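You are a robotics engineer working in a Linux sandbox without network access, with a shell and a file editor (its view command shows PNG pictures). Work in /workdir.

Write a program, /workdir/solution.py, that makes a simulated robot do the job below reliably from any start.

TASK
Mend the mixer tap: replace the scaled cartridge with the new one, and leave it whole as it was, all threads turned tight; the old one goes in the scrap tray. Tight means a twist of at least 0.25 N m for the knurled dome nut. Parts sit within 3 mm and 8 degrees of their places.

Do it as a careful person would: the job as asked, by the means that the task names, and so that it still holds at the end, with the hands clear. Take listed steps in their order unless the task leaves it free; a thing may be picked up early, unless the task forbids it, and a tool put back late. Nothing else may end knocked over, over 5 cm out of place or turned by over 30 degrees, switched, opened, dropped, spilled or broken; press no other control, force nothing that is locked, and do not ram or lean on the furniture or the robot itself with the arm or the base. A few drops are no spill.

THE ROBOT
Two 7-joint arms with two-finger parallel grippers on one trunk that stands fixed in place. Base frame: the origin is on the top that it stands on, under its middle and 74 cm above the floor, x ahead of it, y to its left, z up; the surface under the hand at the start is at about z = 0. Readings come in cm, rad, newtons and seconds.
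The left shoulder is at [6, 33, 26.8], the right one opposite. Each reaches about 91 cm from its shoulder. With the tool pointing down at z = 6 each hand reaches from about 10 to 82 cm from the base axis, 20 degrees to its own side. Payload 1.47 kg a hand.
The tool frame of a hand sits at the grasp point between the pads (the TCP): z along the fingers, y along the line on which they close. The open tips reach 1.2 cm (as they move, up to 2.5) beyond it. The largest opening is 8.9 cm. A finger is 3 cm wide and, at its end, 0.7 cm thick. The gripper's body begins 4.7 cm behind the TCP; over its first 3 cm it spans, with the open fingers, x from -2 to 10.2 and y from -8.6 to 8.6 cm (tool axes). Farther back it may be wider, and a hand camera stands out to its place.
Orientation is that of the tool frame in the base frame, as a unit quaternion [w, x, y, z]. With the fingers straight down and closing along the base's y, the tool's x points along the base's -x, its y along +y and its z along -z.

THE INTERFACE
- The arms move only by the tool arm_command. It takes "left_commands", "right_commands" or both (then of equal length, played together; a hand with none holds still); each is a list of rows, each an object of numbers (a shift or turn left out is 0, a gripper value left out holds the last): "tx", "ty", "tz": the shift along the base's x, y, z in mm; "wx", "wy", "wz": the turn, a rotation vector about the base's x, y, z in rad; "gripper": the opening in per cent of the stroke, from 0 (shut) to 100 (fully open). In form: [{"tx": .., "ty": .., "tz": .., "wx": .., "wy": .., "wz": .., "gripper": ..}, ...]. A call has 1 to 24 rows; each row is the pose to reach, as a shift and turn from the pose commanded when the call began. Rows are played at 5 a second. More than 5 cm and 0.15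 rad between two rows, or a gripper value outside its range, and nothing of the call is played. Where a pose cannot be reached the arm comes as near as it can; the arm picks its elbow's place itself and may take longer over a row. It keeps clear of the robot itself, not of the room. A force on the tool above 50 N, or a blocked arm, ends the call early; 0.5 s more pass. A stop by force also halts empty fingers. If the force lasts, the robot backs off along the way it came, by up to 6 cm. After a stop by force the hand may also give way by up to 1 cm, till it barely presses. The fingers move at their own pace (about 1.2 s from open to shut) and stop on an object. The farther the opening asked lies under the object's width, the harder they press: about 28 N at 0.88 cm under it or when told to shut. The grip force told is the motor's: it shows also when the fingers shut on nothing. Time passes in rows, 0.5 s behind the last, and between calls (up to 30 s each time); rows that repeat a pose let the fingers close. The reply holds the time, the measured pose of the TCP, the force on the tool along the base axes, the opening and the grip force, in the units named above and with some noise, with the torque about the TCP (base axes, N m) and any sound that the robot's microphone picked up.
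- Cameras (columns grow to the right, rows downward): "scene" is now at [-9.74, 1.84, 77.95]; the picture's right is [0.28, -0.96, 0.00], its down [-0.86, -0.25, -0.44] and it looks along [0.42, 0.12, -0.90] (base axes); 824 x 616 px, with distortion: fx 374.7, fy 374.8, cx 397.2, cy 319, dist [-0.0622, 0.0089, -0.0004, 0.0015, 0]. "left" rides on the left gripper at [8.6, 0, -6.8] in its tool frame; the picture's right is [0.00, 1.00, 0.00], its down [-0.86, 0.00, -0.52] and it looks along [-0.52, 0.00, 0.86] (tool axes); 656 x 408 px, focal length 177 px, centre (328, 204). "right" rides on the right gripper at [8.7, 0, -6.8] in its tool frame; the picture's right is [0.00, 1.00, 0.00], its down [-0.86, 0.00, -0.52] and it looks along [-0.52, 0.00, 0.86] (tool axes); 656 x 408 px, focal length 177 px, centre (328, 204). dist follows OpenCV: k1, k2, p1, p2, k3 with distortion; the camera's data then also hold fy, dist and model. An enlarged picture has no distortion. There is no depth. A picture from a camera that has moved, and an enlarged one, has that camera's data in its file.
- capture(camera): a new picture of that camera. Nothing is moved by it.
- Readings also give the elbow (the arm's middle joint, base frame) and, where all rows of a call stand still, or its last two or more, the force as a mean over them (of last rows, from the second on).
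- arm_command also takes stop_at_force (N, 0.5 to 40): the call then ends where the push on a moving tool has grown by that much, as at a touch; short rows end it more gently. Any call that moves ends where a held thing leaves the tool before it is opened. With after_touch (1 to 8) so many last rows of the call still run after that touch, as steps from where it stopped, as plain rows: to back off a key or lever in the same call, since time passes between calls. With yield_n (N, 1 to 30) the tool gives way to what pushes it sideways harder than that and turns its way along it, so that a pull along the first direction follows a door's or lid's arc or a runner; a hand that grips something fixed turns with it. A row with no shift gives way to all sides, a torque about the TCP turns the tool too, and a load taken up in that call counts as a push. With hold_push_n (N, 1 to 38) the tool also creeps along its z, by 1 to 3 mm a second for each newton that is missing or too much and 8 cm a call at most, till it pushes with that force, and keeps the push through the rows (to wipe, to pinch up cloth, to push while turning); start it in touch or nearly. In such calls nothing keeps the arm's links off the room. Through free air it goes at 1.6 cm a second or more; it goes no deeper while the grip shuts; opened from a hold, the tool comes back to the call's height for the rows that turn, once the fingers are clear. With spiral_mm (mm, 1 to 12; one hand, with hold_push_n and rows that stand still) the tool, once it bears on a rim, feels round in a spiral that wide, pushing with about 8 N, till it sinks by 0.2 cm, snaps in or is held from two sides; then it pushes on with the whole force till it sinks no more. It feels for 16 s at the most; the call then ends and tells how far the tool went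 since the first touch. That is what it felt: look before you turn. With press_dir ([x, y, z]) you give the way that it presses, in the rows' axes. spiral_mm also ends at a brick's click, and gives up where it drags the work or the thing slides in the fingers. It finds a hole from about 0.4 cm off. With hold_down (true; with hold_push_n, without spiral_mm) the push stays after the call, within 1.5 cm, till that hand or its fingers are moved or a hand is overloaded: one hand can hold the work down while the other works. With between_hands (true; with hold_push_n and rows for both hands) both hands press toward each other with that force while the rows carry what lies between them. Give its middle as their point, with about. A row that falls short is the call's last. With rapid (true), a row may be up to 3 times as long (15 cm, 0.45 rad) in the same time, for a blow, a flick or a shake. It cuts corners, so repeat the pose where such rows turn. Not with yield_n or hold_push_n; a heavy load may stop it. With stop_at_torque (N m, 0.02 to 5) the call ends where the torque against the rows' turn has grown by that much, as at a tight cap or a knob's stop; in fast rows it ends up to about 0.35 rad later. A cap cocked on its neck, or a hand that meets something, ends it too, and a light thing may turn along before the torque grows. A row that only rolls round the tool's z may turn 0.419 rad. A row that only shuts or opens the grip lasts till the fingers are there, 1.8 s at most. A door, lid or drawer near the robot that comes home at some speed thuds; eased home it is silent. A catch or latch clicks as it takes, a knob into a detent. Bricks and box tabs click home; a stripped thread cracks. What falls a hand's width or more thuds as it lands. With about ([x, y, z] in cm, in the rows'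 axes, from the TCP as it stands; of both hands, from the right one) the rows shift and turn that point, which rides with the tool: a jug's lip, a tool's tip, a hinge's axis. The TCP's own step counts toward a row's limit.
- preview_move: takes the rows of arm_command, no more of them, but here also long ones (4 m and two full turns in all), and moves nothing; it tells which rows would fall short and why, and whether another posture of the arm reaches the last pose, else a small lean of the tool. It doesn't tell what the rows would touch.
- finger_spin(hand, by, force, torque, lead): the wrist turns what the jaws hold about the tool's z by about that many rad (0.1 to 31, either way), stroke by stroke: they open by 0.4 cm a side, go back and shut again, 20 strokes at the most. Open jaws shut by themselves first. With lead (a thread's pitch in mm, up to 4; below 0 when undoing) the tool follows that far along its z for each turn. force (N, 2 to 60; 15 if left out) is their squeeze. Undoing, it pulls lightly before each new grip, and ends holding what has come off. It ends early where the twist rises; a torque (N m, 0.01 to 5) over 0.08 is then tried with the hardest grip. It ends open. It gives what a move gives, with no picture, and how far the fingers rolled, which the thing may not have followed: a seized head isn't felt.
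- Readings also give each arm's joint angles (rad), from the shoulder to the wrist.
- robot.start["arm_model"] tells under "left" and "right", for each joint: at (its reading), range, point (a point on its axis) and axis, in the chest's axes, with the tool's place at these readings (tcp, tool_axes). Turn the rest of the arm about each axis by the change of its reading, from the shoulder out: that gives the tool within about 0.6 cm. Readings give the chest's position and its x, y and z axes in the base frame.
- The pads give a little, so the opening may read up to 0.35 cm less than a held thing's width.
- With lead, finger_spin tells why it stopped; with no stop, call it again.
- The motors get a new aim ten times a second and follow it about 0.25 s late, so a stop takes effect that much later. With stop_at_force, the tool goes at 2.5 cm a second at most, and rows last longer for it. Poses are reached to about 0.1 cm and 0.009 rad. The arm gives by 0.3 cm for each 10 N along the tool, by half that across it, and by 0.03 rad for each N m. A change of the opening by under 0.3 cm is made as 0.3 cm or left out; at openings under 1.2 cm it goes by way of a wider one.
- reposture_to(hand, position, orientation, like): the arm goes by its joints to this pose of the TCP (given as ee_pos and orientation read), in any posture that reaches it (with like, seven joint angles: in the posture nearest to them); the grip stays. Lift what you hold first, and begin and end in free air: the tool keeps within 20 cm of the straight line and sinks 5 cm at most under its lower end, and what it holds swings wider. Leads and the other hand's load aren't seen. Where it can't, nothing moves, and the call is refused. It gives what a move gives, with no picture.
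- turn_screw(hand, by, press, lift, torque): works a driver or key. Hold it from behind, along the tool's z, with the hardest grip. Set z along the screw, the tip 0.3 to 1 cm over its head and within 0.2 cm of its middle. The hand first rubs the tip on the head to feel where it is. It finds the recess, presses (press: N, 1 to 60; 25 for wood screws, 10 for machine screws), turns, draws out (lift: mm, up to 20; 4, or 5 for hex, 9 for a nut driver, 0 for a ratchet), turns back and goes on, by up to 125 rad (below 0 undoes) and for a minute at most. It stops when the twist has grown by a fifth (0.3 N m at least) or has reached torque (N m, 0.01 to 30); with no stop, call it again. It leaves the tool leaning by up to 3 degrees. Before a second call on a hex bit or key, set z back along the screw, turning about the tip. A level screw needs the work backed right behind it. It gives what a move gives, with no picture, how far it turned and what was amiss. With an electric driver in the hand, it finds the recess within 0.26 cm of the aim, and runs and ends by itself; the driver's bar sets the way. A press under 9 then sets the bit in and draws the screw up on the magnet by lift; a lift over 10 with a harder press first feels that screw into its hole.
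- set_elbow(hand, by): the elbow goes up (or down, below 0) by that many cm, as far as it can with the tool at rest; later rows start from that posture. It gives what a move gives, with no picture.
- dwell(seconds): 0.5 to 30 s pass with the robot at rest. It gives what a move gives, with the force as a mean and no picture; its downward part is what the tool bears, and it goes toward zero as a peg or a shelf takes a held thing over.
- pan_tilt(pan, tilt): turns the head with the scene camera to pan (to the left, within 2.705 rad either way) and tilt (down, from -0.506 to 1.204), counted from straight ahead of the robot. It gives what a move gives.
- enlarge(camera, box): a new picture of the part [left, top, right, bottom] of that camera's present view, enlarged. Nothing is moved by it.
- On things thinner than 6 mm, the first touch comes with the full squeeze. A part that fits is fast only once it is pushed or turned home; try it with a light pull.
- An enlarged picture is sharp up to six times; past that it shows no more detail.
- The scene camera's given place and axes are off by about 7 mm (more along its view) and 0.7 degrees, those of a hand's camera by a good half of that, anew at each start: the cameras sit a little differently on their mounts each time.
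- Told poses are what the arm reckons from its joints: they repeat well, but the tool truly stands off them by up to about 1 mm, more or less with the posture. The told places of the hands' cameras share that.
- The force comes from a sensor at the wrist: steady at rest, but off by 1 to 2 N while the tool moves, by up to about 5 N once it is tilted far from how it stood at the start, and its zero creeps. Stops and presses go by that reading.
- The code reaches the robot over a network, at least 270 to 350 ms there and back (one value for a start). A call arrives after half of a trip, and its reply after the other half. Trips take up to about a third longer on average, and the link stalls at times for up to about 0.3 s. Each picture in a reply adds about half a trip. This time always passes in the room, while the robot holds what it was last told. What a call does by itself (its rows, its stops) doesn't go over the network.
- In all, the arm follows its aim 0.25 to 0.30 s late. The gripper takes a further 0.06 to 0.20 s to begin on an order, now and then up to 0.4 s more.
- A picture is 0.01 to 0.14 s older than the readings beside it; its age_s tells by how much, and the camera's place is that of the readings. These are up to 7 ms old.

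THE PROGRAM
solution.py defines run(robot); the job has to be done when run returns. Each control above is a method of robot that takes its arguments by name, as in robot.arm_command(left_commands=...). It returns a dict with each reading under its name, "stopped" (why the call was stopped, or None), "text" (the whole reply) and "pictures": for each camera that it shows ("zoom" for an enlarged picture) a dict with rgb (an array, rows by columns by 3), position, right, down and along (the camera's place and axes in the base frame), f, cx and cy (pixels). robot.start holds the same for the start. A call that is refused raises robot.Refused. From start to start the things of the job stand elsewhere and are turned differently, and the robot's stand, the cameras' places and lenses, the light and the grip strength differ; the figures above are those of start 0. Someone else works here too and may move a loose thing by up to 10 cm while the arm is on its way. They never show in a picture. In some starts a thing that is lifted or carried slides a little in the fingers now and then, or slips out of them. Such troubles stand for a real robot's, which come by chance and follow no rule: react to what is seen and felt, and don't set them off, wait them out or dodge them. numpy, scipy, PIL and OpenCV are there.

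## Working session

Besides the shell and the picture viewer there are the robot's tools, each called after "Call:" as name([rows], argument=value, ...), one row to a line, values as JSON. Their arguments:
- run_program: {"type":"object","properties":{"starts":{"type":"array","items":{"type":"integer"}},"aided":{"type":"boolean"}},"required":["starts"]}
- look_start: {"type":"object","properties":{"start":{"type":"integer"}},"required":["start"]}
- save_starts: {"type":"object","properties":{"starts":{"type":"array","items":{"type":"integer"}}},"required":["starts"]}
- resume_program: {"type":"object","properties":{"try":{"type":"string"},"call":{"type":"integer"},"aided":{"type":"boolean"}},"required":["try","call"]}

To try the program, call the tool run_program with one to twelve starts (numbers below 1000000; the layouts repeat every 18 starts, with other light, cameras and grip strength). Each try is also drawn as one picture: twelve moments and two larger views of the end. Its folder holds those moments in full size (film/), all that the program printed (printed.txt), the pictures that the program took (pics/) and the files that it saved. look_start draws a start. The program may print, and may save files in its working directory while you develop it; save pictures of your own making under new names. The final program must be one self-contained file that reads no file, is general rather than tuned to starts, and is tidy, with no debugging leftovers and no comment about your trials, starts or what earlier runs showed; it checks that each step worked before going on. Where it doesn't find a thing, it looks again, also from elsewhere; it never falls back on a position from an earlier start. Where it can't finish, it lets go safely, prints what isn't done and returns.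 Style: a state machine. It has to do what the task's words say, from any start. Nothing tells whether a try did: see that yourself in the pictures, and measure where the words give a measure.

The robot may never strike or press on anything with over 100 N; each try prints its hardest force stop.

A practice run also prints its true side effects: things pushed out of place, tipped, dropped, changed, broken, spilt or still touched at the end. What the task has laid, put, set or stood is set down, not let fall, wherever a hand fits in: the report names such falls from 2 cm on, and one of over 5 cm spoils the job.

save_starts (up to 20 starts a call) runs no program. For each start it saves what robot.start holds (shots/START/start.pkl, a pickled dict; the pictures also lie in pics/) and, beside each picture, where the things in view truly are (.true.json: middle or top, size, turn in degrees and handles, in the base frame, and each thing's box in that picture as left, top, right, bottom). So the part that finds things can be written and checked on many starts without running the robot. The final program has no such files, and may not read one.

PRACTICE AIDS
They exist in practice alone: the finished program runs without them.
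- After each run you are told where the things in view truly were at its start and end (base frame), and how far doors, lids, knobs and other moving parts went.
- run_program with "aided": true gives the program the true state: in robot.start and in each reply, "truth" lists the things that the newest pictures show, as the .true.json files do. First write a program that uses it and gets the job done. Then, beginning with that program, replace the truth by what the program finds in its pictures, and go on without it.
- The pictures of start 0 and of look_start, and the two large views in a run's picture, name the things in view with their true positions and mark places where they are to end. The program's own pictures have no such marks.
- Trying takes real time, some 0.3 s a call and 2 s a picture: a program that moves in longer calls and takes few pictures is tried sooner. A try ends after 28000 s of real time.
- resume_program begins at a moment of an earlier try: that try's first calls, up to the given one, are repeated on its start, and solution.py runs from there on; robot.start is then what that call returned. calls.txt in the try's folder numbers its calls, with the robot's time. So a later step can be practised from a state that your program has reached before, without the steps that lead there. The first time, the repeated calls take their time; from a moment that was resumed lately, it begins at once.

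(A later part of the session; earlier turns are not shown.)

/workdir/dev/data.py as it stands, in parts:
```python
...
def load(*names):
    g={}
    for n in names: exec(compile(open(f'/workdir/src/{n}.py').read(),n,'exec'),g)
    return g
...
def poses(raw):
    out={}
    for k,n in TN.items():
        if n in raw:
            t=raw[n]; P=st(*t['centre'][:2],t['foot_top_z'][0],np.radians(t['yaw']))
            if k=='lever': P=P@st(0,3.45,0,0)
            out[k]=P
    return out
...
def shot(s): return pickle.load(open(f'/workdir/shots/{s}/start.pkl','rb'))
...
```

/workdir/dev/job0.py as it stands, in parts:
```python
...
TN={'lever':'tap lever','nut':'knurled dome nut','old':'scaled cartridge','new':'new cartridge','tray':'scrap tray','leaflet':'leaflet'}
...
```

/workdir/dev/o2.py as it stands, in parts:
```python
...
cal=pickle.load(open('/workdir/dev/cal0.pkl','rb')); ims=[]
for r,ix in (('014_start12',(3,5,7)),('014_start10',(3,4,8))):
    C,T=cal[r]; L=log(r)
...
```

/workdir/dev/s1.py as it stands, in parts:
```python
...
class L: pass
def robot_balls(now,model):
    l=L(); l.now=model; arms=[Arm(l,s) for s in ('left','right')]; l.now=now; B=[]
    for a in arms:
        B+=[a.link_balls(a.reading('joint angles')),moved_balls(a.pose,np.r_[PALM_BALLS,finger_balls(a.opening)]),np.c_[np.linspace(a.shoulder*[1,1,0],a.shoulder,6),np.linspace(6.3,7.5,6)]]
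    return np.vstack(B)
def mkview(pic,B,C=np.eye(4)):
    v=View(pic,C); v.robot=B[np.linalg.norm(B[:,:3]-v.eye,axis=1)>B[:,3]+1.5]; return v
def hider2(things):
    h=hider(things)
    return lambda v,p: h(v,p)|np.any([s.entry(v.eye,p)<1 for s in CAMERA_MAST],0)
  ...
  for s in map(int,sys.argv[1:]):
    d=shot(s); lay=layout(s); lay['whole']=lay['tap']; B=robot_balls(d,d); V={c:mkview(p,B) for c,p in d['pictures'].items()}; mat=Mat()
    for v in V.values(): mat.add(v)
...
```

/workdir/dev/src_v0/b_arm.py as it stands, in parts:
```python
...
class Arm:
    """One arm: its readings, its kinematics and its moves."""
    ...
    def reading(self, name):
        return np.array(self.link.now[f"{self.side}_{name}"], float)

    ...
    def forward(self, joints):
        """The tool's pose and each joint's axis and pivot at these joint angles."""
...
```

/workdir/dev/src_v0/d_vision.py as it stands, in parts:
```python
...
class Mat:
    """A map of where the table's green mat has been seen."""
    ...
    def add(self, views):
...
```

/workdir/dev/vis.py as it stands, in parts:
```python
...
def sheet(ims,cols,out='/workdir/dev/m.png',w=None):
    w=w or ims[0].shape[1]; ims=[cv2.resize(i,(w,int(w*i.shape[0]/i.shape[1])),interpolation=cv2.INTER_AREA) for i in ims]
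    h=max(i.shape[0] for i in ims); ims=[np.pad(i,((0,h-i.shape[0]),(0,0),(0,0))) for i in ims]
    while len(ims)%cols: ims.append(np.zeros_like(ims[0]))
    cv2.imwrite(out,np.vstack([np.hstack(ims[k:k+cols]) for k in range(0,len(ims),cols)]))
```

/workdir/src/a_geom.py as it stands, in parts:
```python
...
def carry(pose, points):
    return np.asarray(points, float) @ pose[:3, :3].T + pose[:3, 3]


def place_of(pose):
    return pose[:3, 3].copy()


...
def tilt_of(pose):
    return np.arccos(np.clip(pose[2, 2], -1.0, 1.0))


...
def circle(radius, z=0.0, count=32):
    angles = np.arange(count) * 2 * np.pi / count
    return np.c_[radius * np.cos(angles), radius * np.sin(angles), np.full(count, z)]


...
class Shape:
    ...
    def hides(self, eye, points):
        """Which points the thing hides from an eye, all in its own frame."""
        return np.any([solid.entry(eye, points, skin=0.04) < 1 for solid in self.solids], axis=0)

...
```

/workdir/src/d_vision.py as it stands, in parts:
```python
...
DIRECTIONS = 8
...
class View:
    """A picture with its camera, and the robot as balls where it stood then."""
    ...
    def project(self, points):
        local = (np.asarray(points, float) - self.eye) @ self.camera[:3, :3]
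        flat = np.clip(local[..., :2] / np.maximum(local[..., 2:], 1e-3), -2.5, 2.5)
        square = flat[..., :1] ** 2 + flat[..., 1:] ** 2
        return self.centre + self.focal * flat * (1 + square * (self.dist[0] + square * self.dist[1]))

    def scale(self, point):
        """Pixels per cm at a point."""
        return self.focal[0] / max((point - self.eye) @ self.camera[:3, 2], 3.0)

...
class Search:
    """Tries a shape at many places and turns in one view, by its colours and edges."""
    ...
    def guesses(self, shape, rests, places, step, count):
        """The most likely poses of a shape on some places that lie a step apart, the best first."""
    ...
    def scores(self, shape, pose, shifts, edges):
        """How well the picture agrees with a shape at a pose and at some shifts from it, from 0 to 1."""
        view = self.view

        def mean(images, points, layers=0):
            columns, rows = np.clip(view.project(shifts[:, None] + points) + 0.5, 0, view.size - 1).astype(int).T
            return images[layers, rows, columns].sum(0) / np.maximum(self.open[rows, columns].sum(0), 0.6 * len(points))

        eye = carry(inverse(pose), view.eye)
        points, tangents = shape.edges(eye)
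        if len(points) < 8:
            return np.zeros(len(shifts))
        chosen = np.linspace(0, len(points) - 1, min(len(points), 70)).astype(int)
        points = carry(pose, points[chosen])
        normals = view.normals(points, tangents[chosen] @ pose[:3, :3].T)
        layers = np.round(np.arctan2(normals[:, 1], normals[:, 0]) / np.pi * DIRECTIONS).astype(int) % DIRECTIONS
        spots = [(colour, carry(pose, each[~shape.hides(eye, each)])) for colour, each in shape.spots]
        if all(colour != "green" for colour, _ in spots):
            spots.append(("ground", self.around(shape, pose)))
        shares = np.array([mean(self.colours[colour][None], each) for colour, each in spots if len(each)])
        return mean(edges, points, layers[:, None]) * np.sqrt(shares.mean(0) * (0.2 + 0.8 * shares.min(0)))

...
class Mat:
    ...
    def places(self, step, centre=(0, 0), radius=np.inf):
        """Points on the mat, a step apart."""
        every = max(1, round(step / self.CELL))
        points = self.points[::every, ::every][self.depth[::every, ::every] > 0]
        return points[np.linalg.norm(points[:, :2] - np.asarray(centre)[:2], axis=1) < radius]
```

View /workdir/dev/m.png

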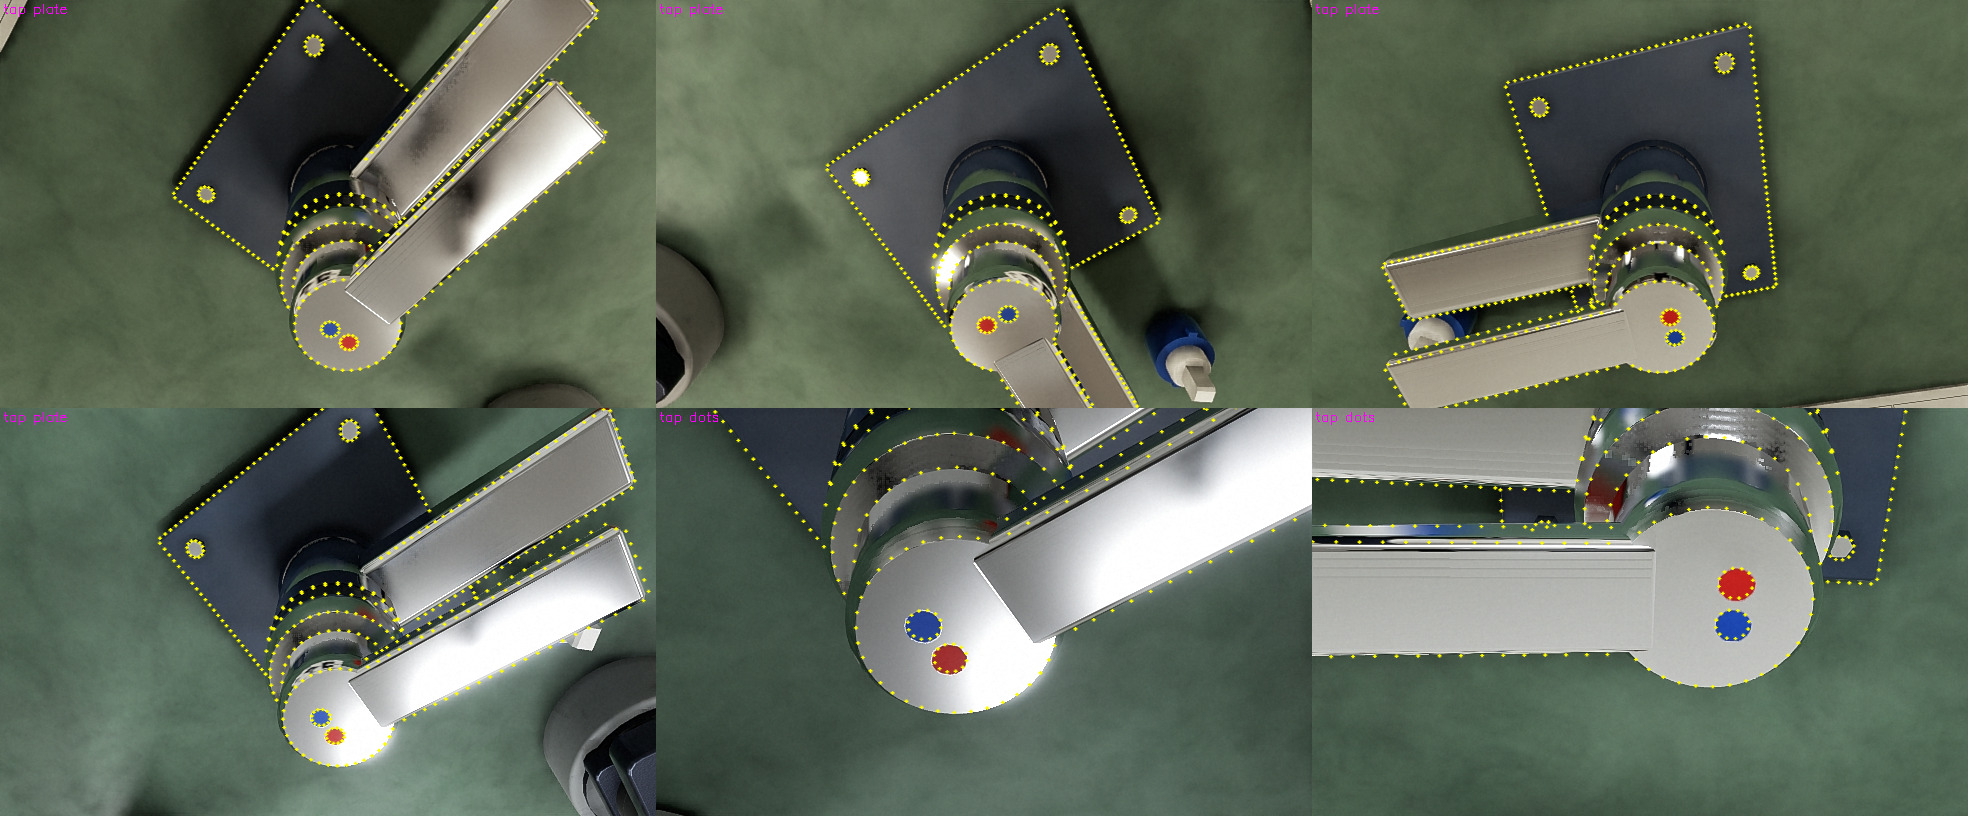

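```bash
cd /workdir; python - <<'E'
s=open('src/d_vision.py').read()
s=s.replace('''        if len(points) < 8:
            return np.zeros(len(shifts))
        chosen''','''        spots = [(colour, carry(pose, each[~shape.hides(eye, each)])) for colour, each in shape.spots]
        if len(points) < 8 or not len(spots[0][1]):
            return np.zeros(len(shifts))
        chosen''')
s=s.replace('''% DIRECTIONS
        spots = [(colour, carry(pose, each[~shape.hides(eye, each)])) for colour, each in shape.spots]
''','''% DIRECTIONS
''')
open('src/d_vision.py','w').write(s)
E
cd dev; python s1.py 0 1 2 3 4 5 6 7 8 9 10 11 12 13 14 15 16 17
```

```text
0 leaflet s: 0.64/0.61*[1.7,-0] 0.64/0.61*[1.7,-0] 0.64/0.61*[1.7,-0] | r: 0.84/0.63*[0.7,2] 0.29/0.00 0.22/0.15 | l: 0.71/0.88*[0.5,-0] 0.70/0.88*[0.5,-0] 0.31/0.47 1.6
0 whole s: 0.77/0.64*[1.1,-1] 0.72/0.64*[1.1,-1] 0.70/0.64*[1.1,-1] | r: 0.81/0.80*[0.6,0] 0.76/0.80*[0.6,0] 0.66/0.80*[0.6,0] | l: 0.75/0.69*[0.6,-0] 0.69/0.69*[0.6,-0] 0.60/0.69*[0.6,-0] 3.7
0 tray s: 0.69/0.80*[1.7,-89] 0.69/0.80*[1.7,-89] 0.63/0.88*[1.3,-2] | r: 0.73/1.00*[0.7,-1] 0.69/1.00*[0.6,-0] 0.69/1.00*[0.6,-0] | l: 0.84/0.94*[0.5,-2] 0.81/0.94*[0.5,-2] 0.81/0.94*[0.5,-2] 1.5
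0 new s: 0.53/0.65*[1.0,-51] 0.53/0.67*[0.9,89] 0.53/0.65*[1.0,-51] | r: 0.43/0.55*[0.4,-73] 0.42/0.55*[0.4,-73] 0.42/0.57*[0.4,8] | l: 0.35/0.57*[0.6,-11] 0.34/0.46*[0.6,-51] 1.5
1 leaflet s: 0.85/0.75*[1.2,-1] 0.85/0.75*[1.2,-1] 0.40/0.27 | r: 0.75/0.79*[0.4,2] 0.61/0.80*[0.4,2] 0.33/0.42 | l: 0.77/0.93*[0.4,-0] 0.40/0.29 0.26/0.27 1.7
1 whole s: 0.75/0.73*[0.9,-1] 0.72/0.73*[0.9,-1] 0.29/0.72*[0.9,-1] | r: 0.69/0.71*[0.3,1] 0.25/0.11 0.23/0.13 | l: 0.75/0.79*[0.2,-1] 0.73/0.79*[0.2,-1] 0.70/0.79*[0.2,-1] 3.5
1 tray s: 0.83/0.88*[0.8,1] 0.83/0.88*[0.8,1] 0.83/0.88*[0.8,1] | r: 0.72/0.83*[0.4,1] 0.72/0.83*[0.4,1] 0.72/0.83*[0.4,1] | l: 0.83/0.75*[0.9,1] 0.83/0.75*[0.9,1] 0.83/0.75*[0.9,1] 1.7
1 new s: 0.60/0.68*[0.7,82] 0.60/0.68*[0.7,82] 0.60/0.68*[0.7,82] | r: 0.42/0.60*[0.5,2] 0.41/0.53*[0.5,44] 0.41/0.56*[0.5,83] | l: 0.55/0.65*[0.1,-17] 0.54/0.65*[0.1,-17] 0.52/0.65*[0.1,-17] 1.7
2 leaflet s: 0.85/0.91*[1.2,0] 0.85/0.91*[1.2,0] 0.85/0.91*[1.2,0] | r: 0.74/0.76*[0.2,-0] 0.74/0.76*[0.2,-0] 0.35/0.28 | l: 0.81/0.78*[0.5,0] 0.48/0.77*[0.4,0] 0.42/0.78*[0.5,0] 1.7
2 whole s: 0.53/0.72*[0.9,-0] 0.23/0.16 0.16/0.11 | r: 0.71/0.65*[0.4,-0] 0.70/0.65*[0.4,-0] 0.31/0.37*[0.4,179] | l: 0.69/0.69*[0.7,1] 0.22/0.22 0.15/0.15 3.1
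2 tray s: 0.65/0.88*[1.2,-0] 0.65/0.88*[1.2,-0] 0.53/0.84*[1.3,4] | r: 0.74/0.97*[0.8,-0] 0.74/0.97*[0.8,-0] 0.74/0.97*[0.8,-0] | l: 0.85/0.81*[0.6,-1] 0.85/0.81*[0.6,-1] 0.78/0.77*[0.7,-0] 1.2
2 new s:  | r: 0.42/0.61*[0.4,-61] 0.41/0.61*[0.4,-61] 0.41/0.61*[0.4,-61] | l: 0.54/0.67*[0.5,17] 0.53/0.68*[0.5,-1] 0.53/0.67*[0.5,17] 1.4
3 leaflet s: 0.87/0.72*[0.9,1] 0.62/0.72*[0.9,1] 0.40/0.73*[0.9,0] | r: 0.70/0.70*[0.5,-0] 0.68/0.70*[0.5,-0] 0.40/0.56 | l: 0.75/0.91*[0.3,-0] 0.41/0.43 0.26/0.49 1.9
3 whole s: 0.76/0.80*[0.8,0] 0.73/0.80*[0.8,0] 0.73/0.80*[0.8,0] | r: 0.81/0.81*[0.5,1] 0.31/0.35*[0.5,180] 0.22/0.24 | l: 0.81/0.82*[0.3,1] 0.78/0.82*[0.3,1] 0.47/0.82*[0.3,1] 3.7
3 tray s: 0.84/0.94*[0.4,-0] 0.84/0.94*[0.4,-0] 0.84/0.94*[0.4,-0] | r: 0.89/0.95*[0.2,0] 0.88/0.95*[0.2,0] 0.88/0.95*[0.2,0] | l: 0.88/0.95*[0.7,-1] 0.88/0.95*[0.7,-1] 0.86/0.97*[0.5,-1] 1.3
3 new s: 0.76/0.64*[0.9,10] 0.75/0.63*[0.9,-90] 0.74/0.63*[0.9,-90] | r:  | l: 0.55/0.78*[0.3,70] 0.54/0.78*[0.3,70] 0.53/0.77*[0.3,71] 1.4
4 leaflet s: 0.90/0.76*[1.0,1] 0.89/0.76*[1.0,1] 0.33/0.20 | r: 0.87/0.98*[0.5,0] 0.84/0.98*[0.5,0] 0.25/0.30 | l: 0.59/0.75*[0.6,-1] 0.58/0.75*[0.6,-1] 0.30/0.20 1.6
4 whole s: 0.75/0.71*[0.7,-0] 0.73/0.70*[0.7,-0] 0.72/0.70*[0.7,-0] | r: 0.62/0.81*[0.5,1] 0.22/0.14 0.17/0.14 | l: 0.72/0.68*[0.9,-1] 0.67/0.68*[0.9,-1] 0.15/0.22 3.4
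4 tray s: 0.77/0.95*[-1.0,0] 0.77/0.95*[-1.0,0] 0.77/0.95*[-1.0,0] | r:  | l: 0.80/0.82*[-1.0,0] 0.80/0.82*[-1.0,0] 0.80/0.82*[-1.0,0] 1.3
4 new s: 0.59/0.67*[0.6,8] 0.58/0.67*[0.6,8] 0.58/0.67*[0.6,8] | r:  | l: 0.53/0.62*[1.0,26] 0.52/0.65*[1.0,87] 0.52/0.65*[1.0,87] 1.7
5 leaflet s: 0.83/0.95*[0.9,-1] 0.76/0.97*[0.9,-1] 0.34/0.49 | r: 0.73/0.76*[0.3,-0] 0.66/0.70 0.56/0.60 | l: 0.68/0.87*[0.1,-0] 0.68/0.87*[0.1,-0] 0.38/0.52 1.6
5 whole s: 0.79/0.81*[0.8,-1] 0.77/0.80*[0.7,-1] 0.74/0.80*[0.7,-1] | r: 0.77/0.78*[0.6,0] 0.76/0.78*[0.7,0] 0.75/0.78*[0.6,0] | l: 0.82/0.78*[0.1,1] 0.42/0.35*[2.4,2] 0.23/0.10 3.5
5 tray s:  | r: 0.79/0.76*[0.3,1] 0.79/0.76*[0.3,1] 0.72/0.76*[0.3,1] | l: 0.57/0.90 0.57/0.90 0.56/0.90 1.2
5 new s: 0.63/0.63*[0.8,-12] 0.61/0.63*[0.8,-12] 0.60/0.63*[0.8,-12] | r: 0.62/0.63*[0.4,-11] 0.59/0.64*[0.4,-11] 0.53/0.61*[0.4,6] | l: 0.68/0.62*[0.2,7] 0.65/0.62*[0.2,7] 0.65/0.55*[0.2,26] 2.1
6 leaflet s: 0.83/0.79*[0.7,0] 0.83/0.79*[0.7,0] 0.43/0.80*[0.7,0] | r: 0.80/0.95*[0.6,1] 0.75/0.95*[0.6,1] 0.72/0.93*[0.7,1] | l: 0.72/0.93*[0.6,-0] 0.71/0.93*[0.6,-0] 0.28/0.32 1.8
6 whole s: 0.71/0.74*[0.4,1] 0.70/0.74*[0.4,1] 0.37/0.75*[0.4,1] | r: 0.77/0.85*[0.4,0] 0.50/0.85*[0.4,0] 0.49/0.85*[0.4,0] | l: 0.74/0.80*[0.7,1] 0.71/0.80*[0.7,2] 0.46/0.79*[0.7,1] 3.8
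6 tray s: 0.87/0.88*[1.0,-1] 0.87/0.88*[1.0,-1] 0.65/0.87*[1.0,-1] | r: 0.79/0.97*[0.3,-1] 0.79/0.97*[0.3,-1] 0.76/0.97*[0.3,-1] | l: 0.83/0.90*[0.2,-0] 0.83/0.90*[0.2,-0] 0.83/0.90*[0.2,-0] 1.7
6 new s: 0.60/0.61*[0.4,31] 0.58/0.60*[0.4,51] 0.53/0.66*[0.4,9] | r: 0.71/0.73*[0.4,-8] 0.70/0.64*[0.6,30] 0.70/0.64*[0.6,30] | l: 0.59/0.55*[0.6,31] 0.58/0.56*[0.7,-69] 0.52/0.55*[0.6,31] 1.5
7 leaflet s: 0.81/0.98*[1.8,-0] 0.79/0.98*[1.8,-0] 0.42/0.57 | r: 0.76/0.79*[0.1,-0] 0.73/0.79*[0.1,-0] 0.34/0.47 | l: 0.72/0.71*[1.5,0] 0.46/0.30 0.33/0.12 1.4
7 whole s: 0.74/0.78*[1.5,1] 0.25/0.17 0.13/0.22 | r: 0.69/0.76*[0.2,0] 0.26/0.13 0.25/0.23 | l: 0.79/0.82*[1.0,-0] 0.75/0.82*[1.0,0] 0.41/0.82*[1.0,0] 3.0
7 tray s: 0.86/0.98*[1.3,0] 0.86/0.98*[1.3,0] 0.86/0.98*[1.3,0] | r: 0.81/0.52*[0.4,0] 0.81/0.52*[0.4,0] 0.81/0.52*[0.4,0] | l: 0.86/0.88*[0.9,-1] 0.86/0.88*[0.9,-1] 0.86/0.88*[0.9,-1] 1.2
7 new s: 0.71/0.68*[1.5,26] 0.71/0.68*[1.5,26] 0.68/0.68*[1.5,26] | r: 0.71/0.72*[0.1,87] 0.71/0.72*[0.1,87] 0.68/0.72*[0.1,87] | l: 0.63/0.67*[1.4,-73] 0.62/0.67*[1.4,-73] 0.62/0.67*[1.4,-73] 1.4
8 leaflet s: 0.85/0.95*[0.6,0] 0.84/0.95*[0.6,0] 0.84/0.95*[0.6,0] | r: 0.73/0.83*[0.7,0] 0.72/0.83*[0.7,0] 0.27/0.12 | l: 0.78/0.82*[0.2,-1] 0.77/0.82*[0.2,-1] 0.57/0.82*[0.2,-1] 1.4
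8 whole s: 0.75/0.77*[0.6,-0] 0.17/0.17 0.17/0.12 | r: 0.68/0.73*[0.7,0] 0.25/0.20 0.24/0.18 | l: 0.75/0.77*[0.2,-1] 0.63/0.77*[0.2,-1] 0.32/0.78*[0.3,-1] 2.9
8 tray s: 0.83/0.78*[0.5,-0] 0.74/0.78*[0.5,-0] 0.74/0.78*[0.5,-0] | r: 0.84/0.93*[0.5,-0] 0.84/0.93*[0.5,-0] 0.84/0.93*[0.5,-0] | l: 0.78/0.91*[0.7,-0] 0.74/0.93*[0.7,0] 0.74/0.93*[0.7,0] 1.4
8 new s: 0.62/0.67*[0.5,-87] 0.60/0.64*[0.5,-49] 0.59/0.67*[0.5,-87] | r: 0.49/0.54*[0.7,-8] 0.47/0.54*[0.7,-8] 0.47/0.54*[0.7,-8] | l: 0.52/0.69*[0.1,-88] 0.52/0.57*[0.0,52] 0.52/0.65*[0.1,74] 1.5
9 leaflet s: 0.90/0.81*[1.5,0] 0.90/0.81*[1.5,0] 0.89/0.81*[1.5,0] | r: 0.80/0.68*[0.5,-0] 0.79/0.68*[0.5,-0] 0.51/0.65*[0.6,-0] | l: 0.81/0.97*[0.4,-0] 0.49/0.96*[0.4,-0] 0.36/0.96*[0.5,-0] 1.3
9 whole s: 0.74/0.68*[0.8,0] 0.73/0.69*[0.8,1] 0.51/0.69*[0.8,1] | r: 0.74/0.65*[0.3,-1] 0.71/0.64*[0.3,-1] 0.68/0.64*[0.3,-1] | l: 0.77/0.75*[0.5,0] 0.74/0.75*[0.5,1] 0.68/0.75*[0.5,1] 3.3
9 tray s: 0.69/0.94*[-1.0,0] 0.60/1.00*[-1.0,0] 0.54/1.00*[-1.0,0] | r: 0.84/0.99*[-1.0,0] 0.83/0.99*[-1.0,0] 0.74/1.00*[-1.0,0] | l: 0.90/0.95*[-1.0,0] 0.84/0.96*[-1.0,0] 0.84/0.96*[-1.0,0] 1.3
9 new s: 0.44/0.53*[0.9,31] 0.43/0.53*[0.9,31] 0.42/0.53*[0.9,31] | r:  | l: 0.52/0.63*[0.4,11] 0.51/0.63*[0.4,11] 0.50/0.63*[0.4,11] 1.6
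10 leaflet s: 0.84/0.91*[0.6,1] 0.83/0.91*[0.6,1] 0.83/0.91*[0.6,1] | r: 0.79/0.87*[0.5,1] 0.79/0.87*[0.5,1] 0.79/0.87*[0.5,1] | l: 0.79/0.98*[0.5,0] 0.77/0.98*[0.5,0] 0.35/0.47 1.6
10 whole s: 0.76/0.77*[0.5,-0] 0.75/0.77*[0.5,-0] 0.50/0.77*[0.5,-0] | r: 0.22/0.17 0.19/0.10*[0.4,49] 0.17/0.24 | l: 0.74/0.71*[0.7,1] 0.65/0.71*[0.7,1] 0.59/0.71*[0.6,1] 4.1
10 tray s: 0.86/0.84*[0.9,1] 0.85/0.84*[0.9,1] 0.85/0.84*[0.9,1] | r: 0.89/0.98*[0.4,-0] 0.77/0.98*[0.4,-0] 0.77/0.98*[0.4,-0] | l: 0.87/0.93*[0.4,1] 0.87/0.93*[0.4,1] 0.87/0.93*[0.4,1] 1.7
10 new s: 0.63/0.62*[0.6,-87] 0.62/0.55*[0.7,-47] | r:  | l: 0.57/0.68*[0.6,31] 0.54/0.70*[0.6,73] 0.52/0.65*[0.6,-47] 1.7
11 leaflet s: 0.76/0.90*[0.3,-0] 0.76/0.90*[0.3,-0] 0.38/0.92*[0.3,-0] | r: 0.73/0.73*[0.9,-0] 0.55/0.73*[1.0,-0] 0.53/0.72*[0.9,0] | l: 0.73/0.65*[0.3,-0] 0.37/0.30 0.31/0.33 2.5
11 whole s: 0.77/0.67*[0.5,-0] 0.77/0.68*[0.5,-0] 0.54/0.68*[0.5,0] | r: 0.82/0.77*[0.5,-1] 0.79/0.77*[0.5,-1] 0.76/0.77*[0.5,-1] | l: 0.75/0.74*[0.8,1] 0.74/0.73*[0.8,1] 0.72/0.74*[0.8,1] 4.1
11 tray s: 0.85/0.93*[0.2,-1] 0.85/0.93*[0.2,-1] 0.85/0.93*[0.2,-1] | r: 0.86/0.97*[0.5,-1] 0.86/0.97*[0.5,-1] 0.81/0.92*[0.5,2] | l: 0.87/0.98*[0.8,-0] 0.87/0.98*[0.8,-0] 0.87/0.98*[0.8,-0] 1.6
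11 new s: 0.63/0.66*[0.8,18] 0.62/0.63*[0.8,58] 0.61/0.66*[0.8,18] | r: 0.51/0.60*[0.4,78] 0.50/0.60*[0.4,78] 0.49/0.60*[0.4,78] | l: 0.56/0.58*[1.7,17] 0.55/0.58*[1.7,17] 0.55/0.58*[1.7,17] 1.5
12 leaflet s: 0.87/0.87*[0.8,-0] 0.87/0.87*[0.8,-0] 0.87/0.87*[0.8,-0] | r: 0.83/0.87*[1.0,-0] 0.41/0.72 0.26/0.08 | l: 0.82/0.89*[0.4,-0] 0.81/0.89*[0.4,-0] 0.35/0.42 1.8
12 whole s: 0.82/0.76*[0.8,-1] 0.72/0.76*[0.8,-1] 0.48/0.76*[0.8,-1] | r: 0.52/0.79*[0.9,0] 0.51/0.79*[1.1,0] 0.47/0.79*[1.1,0] | l: 0.68/0.80*[0.4,0] 0.50/0.79*[0.4,0] 0.26/0.19 3.7
12 tray s: 0.28/0.35*[1.7,57] 0.28/0.35*[1.7,57] 0.28/0.35*[1.7,57] | r: 0.88/1.00*[0.6,1] 0.81/1.00*[0.6,1] 0.81/1.00*[0.6,1] | l: 0.80/0.96*[0.4,-2] 0.80/0.96*[0.4,-2] 0.79/0.96*[0.4,-2] 1.1
12 new s: 0.45/0.46*[1.2,45] 0.43/0.46*[1.2,45] 0.42/0.50*[0.8,86] | r: 0.68/0.69*[1.1,24] 0.66/0.69*[1.1,24] 0.64/0.74*[1.0,-14] | l: 0.61/0.64*[0.4,25] 0.59/0.64*[0.4,25] 0.58/0.64*[0.4,25] 1.4
13 leaflet s: 0.78/0.79*[1.3,-0] 0.63/0.77*[1.3,-0] 0.43/0.53 | r: 0.75/0.84*[0.5,0] 0.37/0.29 0.30/0.70*[1.1,-3] | l: 0.82/0.90*[0.6,-0] 0.51/0.79 0.32/0.47 1.3
13 whole s: 0.69/0.61*[1.5,-1] 0.69/0.61*[1.5,-0] 0.38/0.62*[1.5,-0] | r: 0.82/0.81*[0.3,-0] 0.69/0.81*[0.3,-0] 0.66/0.81*[0.3,-0] | l: 0.71/0.81*[0.6,0] 0.68/0.81*[0.6,1] 0.45/0.81*[0.6,0] 4.1
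13 tray s: 0.68/1.00*[1.9,0] 0.68/1.00*[1.9,0] 0.51/0.38*[2.5,18] | r: 0.81/0.72*[0.5,1] 0.80/0.72*[0.5,1] 0.78/0.72*[0.5,1] | l: 0.82/0.61*[1.6,1] 0.81/0.61*[1.6,1] 0.81/0.61*[1.6,1] 1.2
13 new s: 0.15/0.49*[1.2,7] 0.15/0.47*[1.1,-33] | r: 0.77/0.63*[0.2,26] 0.70/0.63*[0.2,26] 0.67/0.63*[0.2,26] | l: 0.55/0.62*[0.8,85] 0.51/0.61*[0.9,6] 0.48/0.61*[1.0,-32] 1.6
14 leaflet s: 0.84/0.97*[1.3,-1] 0.40/0.48 0.39/0.53 | r: 0.78/0.86*[1.0,0] 0.75/0.86*[1.0,0] 0.31/0.52 | l: 0.80/0.75*[1.0,-1] 0.78/0.75*[1.0,-1] 0.42/0.35 2.2
14 whole s: 0.76/0.75*[1.4,-1] 0.41/0.74*[1.4,-0] 0.40/0.75*[1.4,-0] | r: 0.69/0.68*[0.9,-1] 0.66/0.68*[0.9,-1] 0.56/0.68*[0.8,-1] | l: 0.65/0.78*[0.8,0] 0.62/0.78*[0.7,0] 0.59/0.79*[0.7,0] 3.7
14 tray s: 0.84/0.88*[1.6,-0] 0.84/0.88*[1.6,-0] 0.84/0.88*[1.6,-0] | r: 0.81/0.96*[0.6,0] 0.81/0.96*[0.6,0] 0.80/0.96*[0.6,0] | l: 0.91/0.99*[0.8,-0] 0.91/0.99*[0.8,-0] 0.91/0.99*[0.8,-0] 2.0
14 new s:  | r: 0.54/0.58*[0.6,-20] 0.48/0.58*[0.6,-20] 0.38/0.58*[0.7,-20] | l:  1.6
15 leaflet s: 0.89/0.94*[1.5,-1] 0.49/0.94*[1.5,-1] 0.29/0.53 | r: 0.82/0.95*[0.6,-0] 0.33/0.34 0.28/0.33 | l: 0.79/0.87*[0.8,-1] 0.79/0.87*[0.8,-1] 0.29/0.26 1.5
15 whole s: 0.75/0.76*[1.6,-0] 0.73/0.76*[1.6,-0] 0.40/0.26*[2.2,178] | r: 0.68/0.73*[0.5,1] 0.19/0.11 0.17/0.12 | l: 0.67/0.72*[0.8,-0] 0.40/0.30*[1.4,89] 0.22/0.28 3.8
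15 tray s: 0.23/0.78*[-1.0,0] 0.23/0.78*[-1.0,0] 0.18/0.19*[-1.0,0] | r: 0.81/0.91*[-1.0,0] 0.73/0.91*[-1.0,0] 0.73/0.91*[-1.0,0] | l: 0.84/0.94*[-1.0,0] 0.83/0.94*[-1.0,0] 0.83/0.94*[-1.0,0] 1.1
15 new s: 0.44/0.65*[1.5,80] | r: 0.60/0.68*[0.7,-0] 0.58/0.68*[0.7,-0] 0.55/0.68*[0.7,-0] | l: 0.68/0.70*[0.8,2] 0.67/0.70*[0.8,2] 0.67/0.70*[0.8,2] 1.7
16 leaflet s: 0.81/0.92*[1.5,1] 0.80/0.92*[1.5,1] 0.50/0.64 | r: 0.63/0.65*[0.4,0] 0.57/0.65*[0.4,0] 0.29/0.32 | l: 0.81/0.82*[0.9,0] 0.80/0.82*[0.9,0] 0.80/0.82*[0.9,0] 1.8
16 whole s: 0.75/0.73*[1.3,0] 0.20/0.20 0.14/0.23 | r: 0.77/0.65*[0.3,1] 0.21/0.13 0.18/0.13 | l: 0.35/0.21 0.31/0.21 0.27/0.29 3.8
16 tray s:  | r: 0.31/0.88*[2.4,0] 0.29/0.88*[2.4,0] 0.28/0.78*[2.4,-86] | l:  1.0
16 new s:  | r:  | l:  1.0
17 leaflet s: 0.79/0.89*[1.1,-0] 0.66/0.89*[1.1,-0] 0.52/0.88*[1.1,-0] | r: 0.78/0.78*[0.6,0] 0.78/0.78*[0.6,0] 0.77/0.78*[0.6,0] | l: 0.83/0.93*[0.6,-0] 0.56/0.93*[0.6,-0] 0.34/0.39 1.5
17 whole s: 0.57/0.78*[0.9,-0] 0.27/0.79*[0.9,-1] 0.26/0.80*[0.9,-1] | r: 0.78/0.76*[0.7,1] 0.72/0.76*[0.7,1] 0.70/0.76*[0.7,1] | l: 0.51/0.78*[0.6,0] 0.48/0.77*[0.6,0] 0.22/0.17 3.9
17 tray s: 0.79/0.52*[1.1,2] 0.79/0.52*[1.1,2] 0.79/0.52*[1.1,2] | r: 0.80/0.89*[1.1,-0] 0.80/0.89*[1.1,-0] 0.80/0.89*[1.1,-0] | l: 0.87/0.77*[0.6,-0] 0.86/0.77*[0.6,-0] 0.86/0.77*[0.6,-0] 1.5
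17 new s: 0.61/0.57*[0.9,-0] 0.59/0.59*[0.8,80] 0.59/0.59*[0.8,80] | r: 0.37/0.65*[0.8,21] 0.36/0.65*[0.8,21] | l: 0.59/0.53*[0.6,61] 0.58/0.50*[0.5,41] 0.57/0.50*[0.5,41] 1.7
```

```bash
cd /workdir
cd dev; python s1.py 16 5 0 13 >/dev/null; cat > s2.py <<'E'
from s1 import *
cal=pickle.load(open('/workdir/dev/cal0.pkl','rb')); ims=[]
for r in sys.argv[1:]:
    C,T=cal[r]; s=int(r.split('start')[1]); d=shot(s); L=log(r); mat=Mat()
    for e in L[:3]: mat.add(View(e['pic']))
    for i,e in enumerate(L):
        if not (e['tag'].startswith('wide') or e['tag'] in('lost','moved')) or e['pic']['f']>400: continue
        tr=poses(e['truth']); v=mkview(e['pic'],robot_balls(e['now'],d),C if e['cam']=='right' else np.eye(4))
        for n in ('lever','nut','old'):
            if n not in tr or n==e['held'] and e['tag']!='lost' or tr[n][2,3]>2: continue
            t=e['truth'][TN[n]]; things={k:p for k,p in tr.items() if k!=n}; things['tap']=T; h=hider2(things); sh=SHAPES[n]; t0=time.time()
            S=Search(v,h); G=S.guesses(sh,UPRIGHT[n]+TOPPLED[n],mat.places(.5),.5,8); o=[]
            for sc,P in G[:6]:
                f=Fit(sh,[v],P,np.array([.5,.5,.1,.03,.03,.1]),h); er=np.linalg.norm(carry(f.pose,sh.middle)[:2]-t['centre'][:2])
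                o.append(f'{sc:.2f}/{f.support:.2f}/t{np.degrees(tilt_of(P)):.0f}'+(f'*[{er:.1f}]' if er<3 else ''))
            print(r[4:],i,e['tag'],e['cam'][0],n,t['tilt'],f"sc{v.scale(place_of(tr[n])):.0f}",' '.join(o),round(time.time()-t0,1))
E
python s2.py 014_start5 013_start14
```

```text
start5 16 wide nut r lever 0 sc10 0.21/0.23/t0 0.20/0.24/t90 0.20/0.15/t0 0.20/0.24/t90 0.17/0.18/t175 0.17/0.18/t175 2.8
```

View /workdir/dev/m.png

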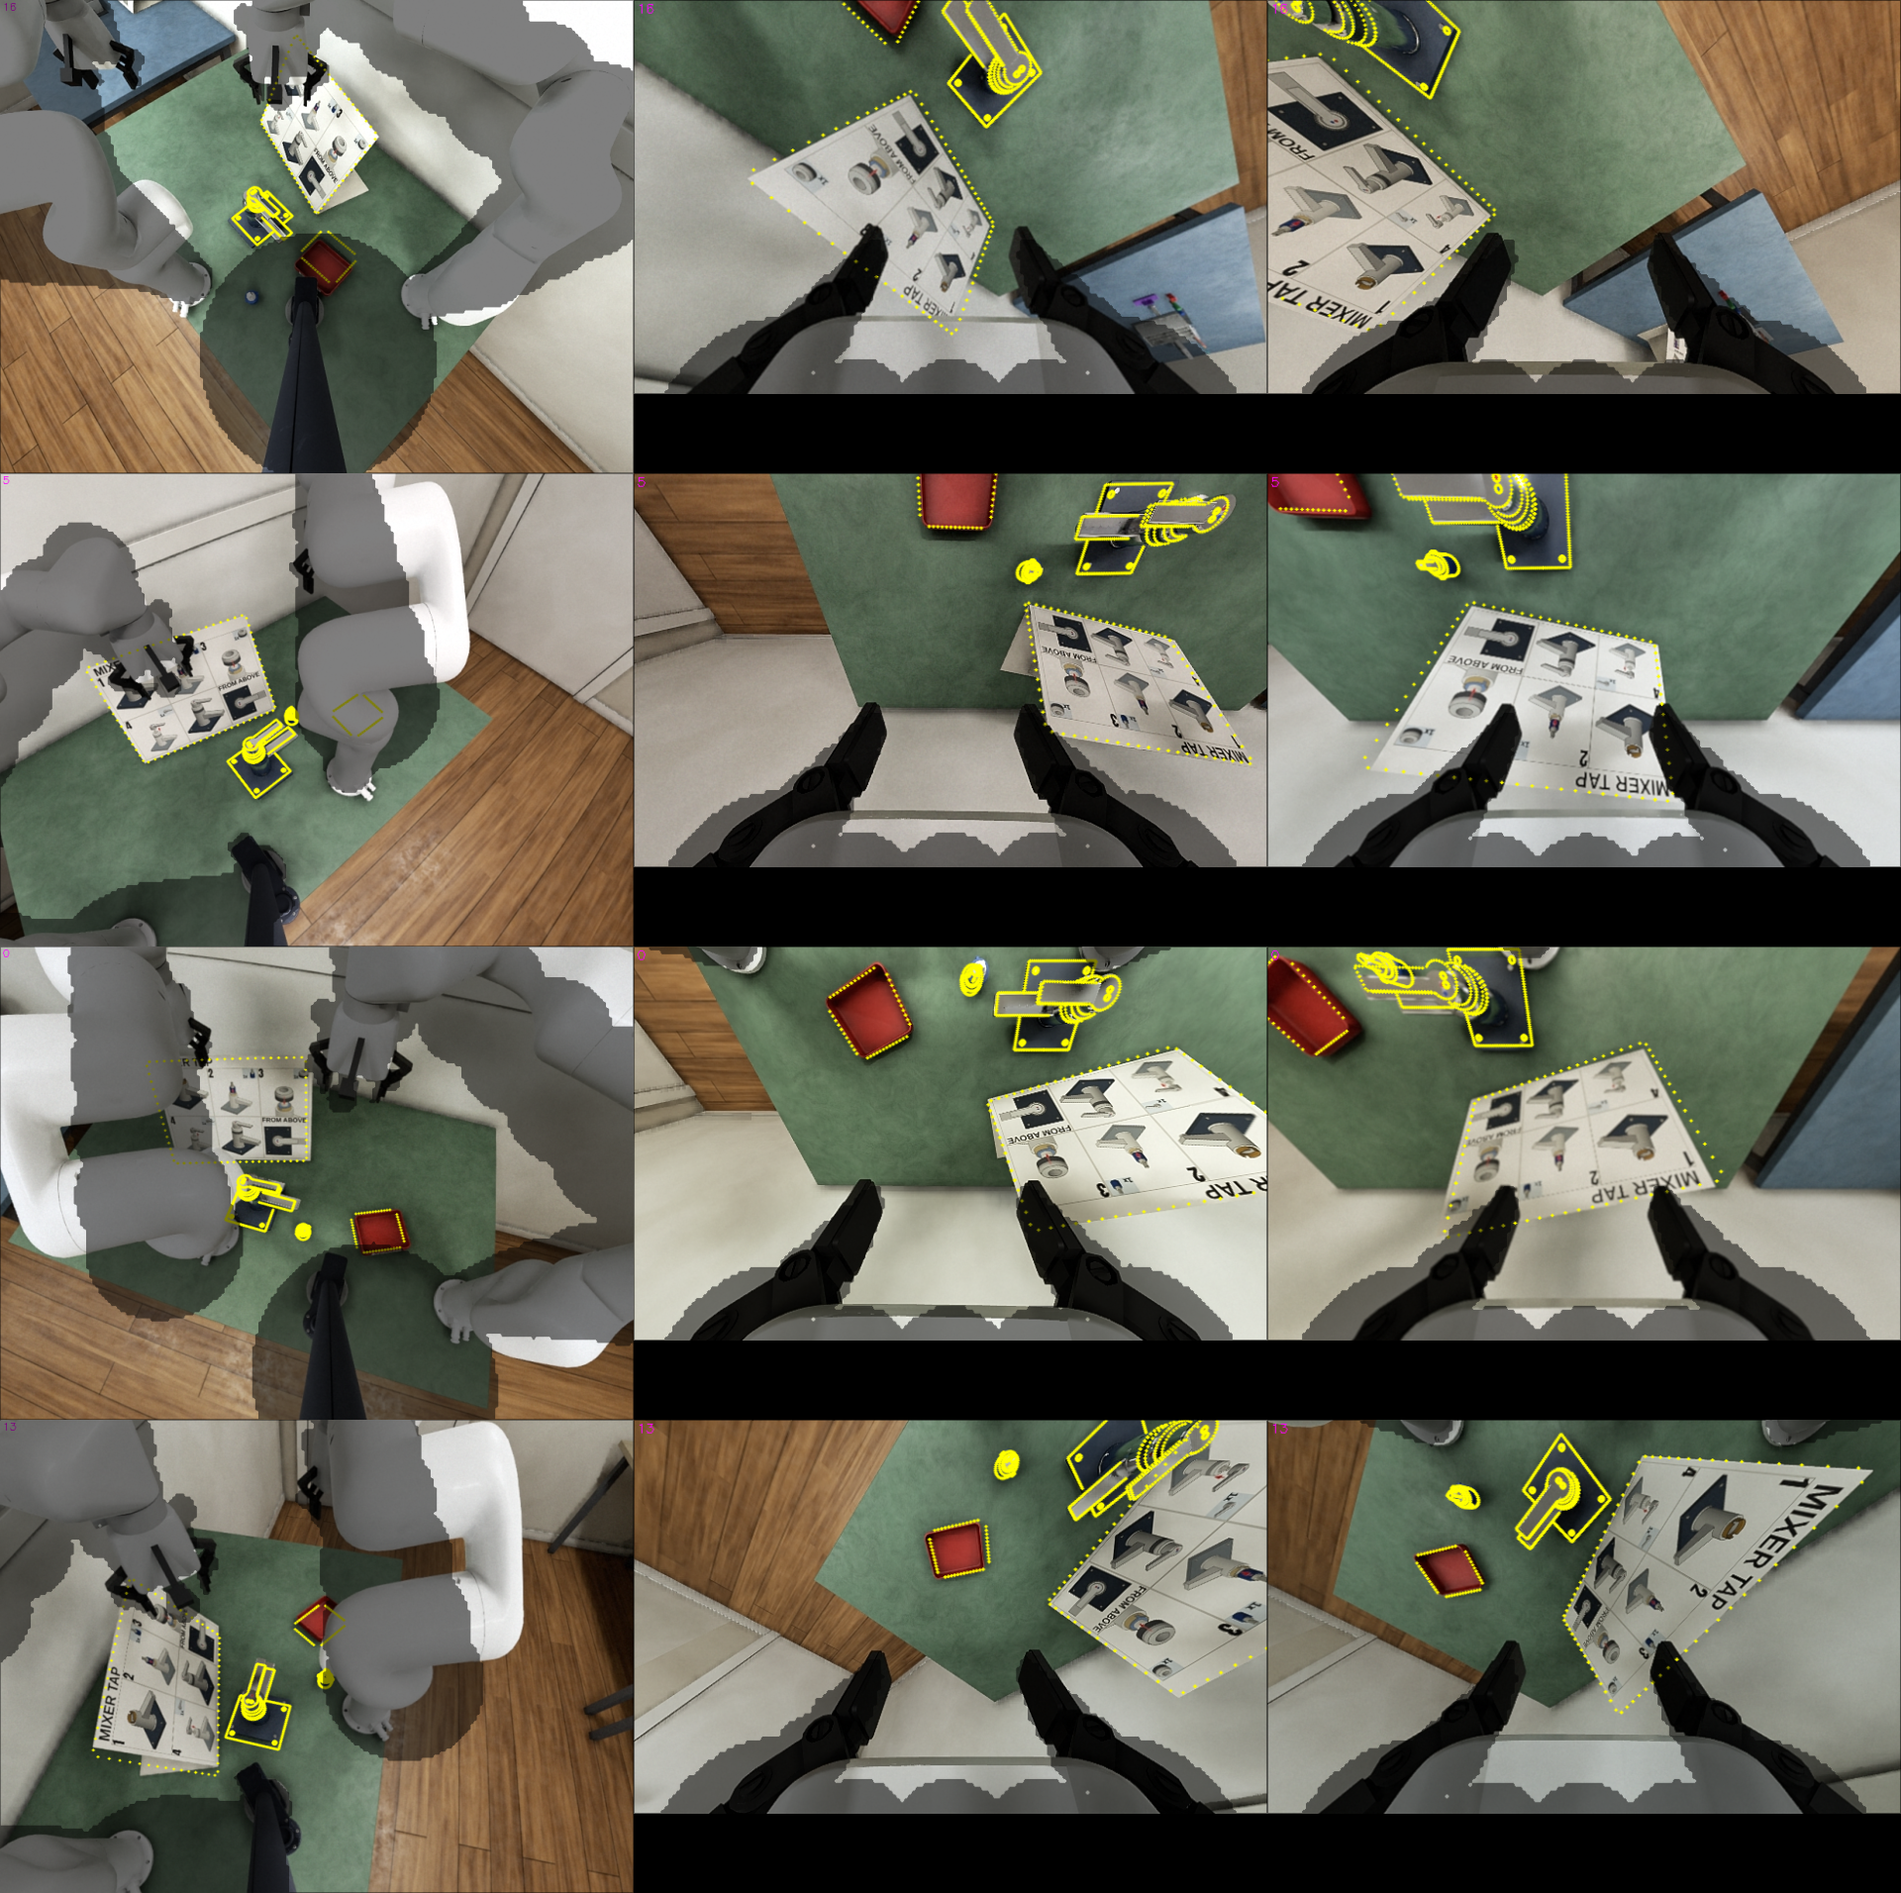

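```bash
cd /workdir/dev; cat > r1.py <<'E'
from s1 import *
for r in ('014_start5','013_start14','014_start10'):
    print(r,[(i,e['tag'],e['cam'][0]) for i,e in enumerate(log(r)) if i>14 and (e['pic']['f']<400)])
d=shot(3); l=L(); l.now=d
for s in ('left','right'):
    a=Arm(l,s); print(s,a.forward(np.zeros(7))[1].round(2).tolist(),a.forward(np.zeros(7))[2].round(1).tolist())
def balls(a):
    _,ax,pv=a.forward(a.reading('joint angles')); out=-np.sign(a.shoulder[1])
    return ax,pv
ims=[]
for s,r,i in ((0,None,0),(5,None,0),(3,None,0),(12,'014_start12',0),(12,'014_start12',1),(12,'014_start12',2)):
    d=shot(s); now=d; pic=d['pictures']['scene']
    if r: e=log(r)[i]; now=e['now']; pic=e['pic']
    l.now=d; arms=[Arm(l,x) for x in ('left','right')]; l.now=now; v=View(pic); im=np.ascontiguousarray(v.rgb[...,::-1])
    def dot(p,c,t=''):
        if (p-v.eye)@v.camera[:3,2]<3: return
        u=tuple(v.project(p).round().astype(int).tolist()); cv2.circle(im,u,3,c,-1); cv2.putText(im,t,u,0,.4,c,1)
    for a in arms:
        ax,pv=balls(a)
        for j in (1,3,5):
            for k in (-15,-10,-5,0,5,10,15): dot(pv[j]+k*ax[j],[(0,0,255),(255,0,0),(0,160,0)][j//2],str(k))
    for z in range(10,71,10): dot(np.array([-3-(z-10)*7/60,0,z]),(0,255,255),str(z))
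    ims.append(im)
sheet(ims,3,w=660)
E
python r1.py
```

```text
014_start5 [(16, 'wide nut', 'r'), (22, 'lost', 'r'), (23, 'lost', 's')]
013_start14 [(23, 'tray', 'r'), (24, 'tray', 'r')]
014_start10 [(16, 'wide nut', 'r'), (22, 'wide carried nut', 'r'), (24, 'wide old', 'r'), (28, 'lost', 'r')]
left [[0.0, 0.0, -1.0], [0.0, 1.0, 0.0], [0.0, 0.0, -1.0], [0.0, 1.0, 0.0], [0.0, -0.0, -1.0], [0.0, 1.0, -0.0], [-0.0, -0.0, -1.0]] [[6.0, 33.0, 26.8], [6.0, 33.0, 26.8], [6.0, 33.0, 56.1], [11.3, 33.0, 56.1], [3.5, 33.0, 90.3], [3.5, 33.0, 90.3], [-4.1, 33.0, 100.0]]
right [[0.0, 0.0, 1.0], [0.0, 1.0, 0.0], [0.0, -0.0, 1.0], [0.0, 1.0, 0.0], [-0.0, 0.0, 1.0], [0.0, 1.0, -0.0], [-0.0, -0.0, 1.0]] [[6.0, -33.0, 26.8], [6.0, -33.0, 26.8], [6.0, -33.0, 56.1], [11.3, -33.0, 56.1], [3.5, -33.0, 90.3], [3.5, -33.0, 90.3], [-4.1, -33.0, 100.0]]
```

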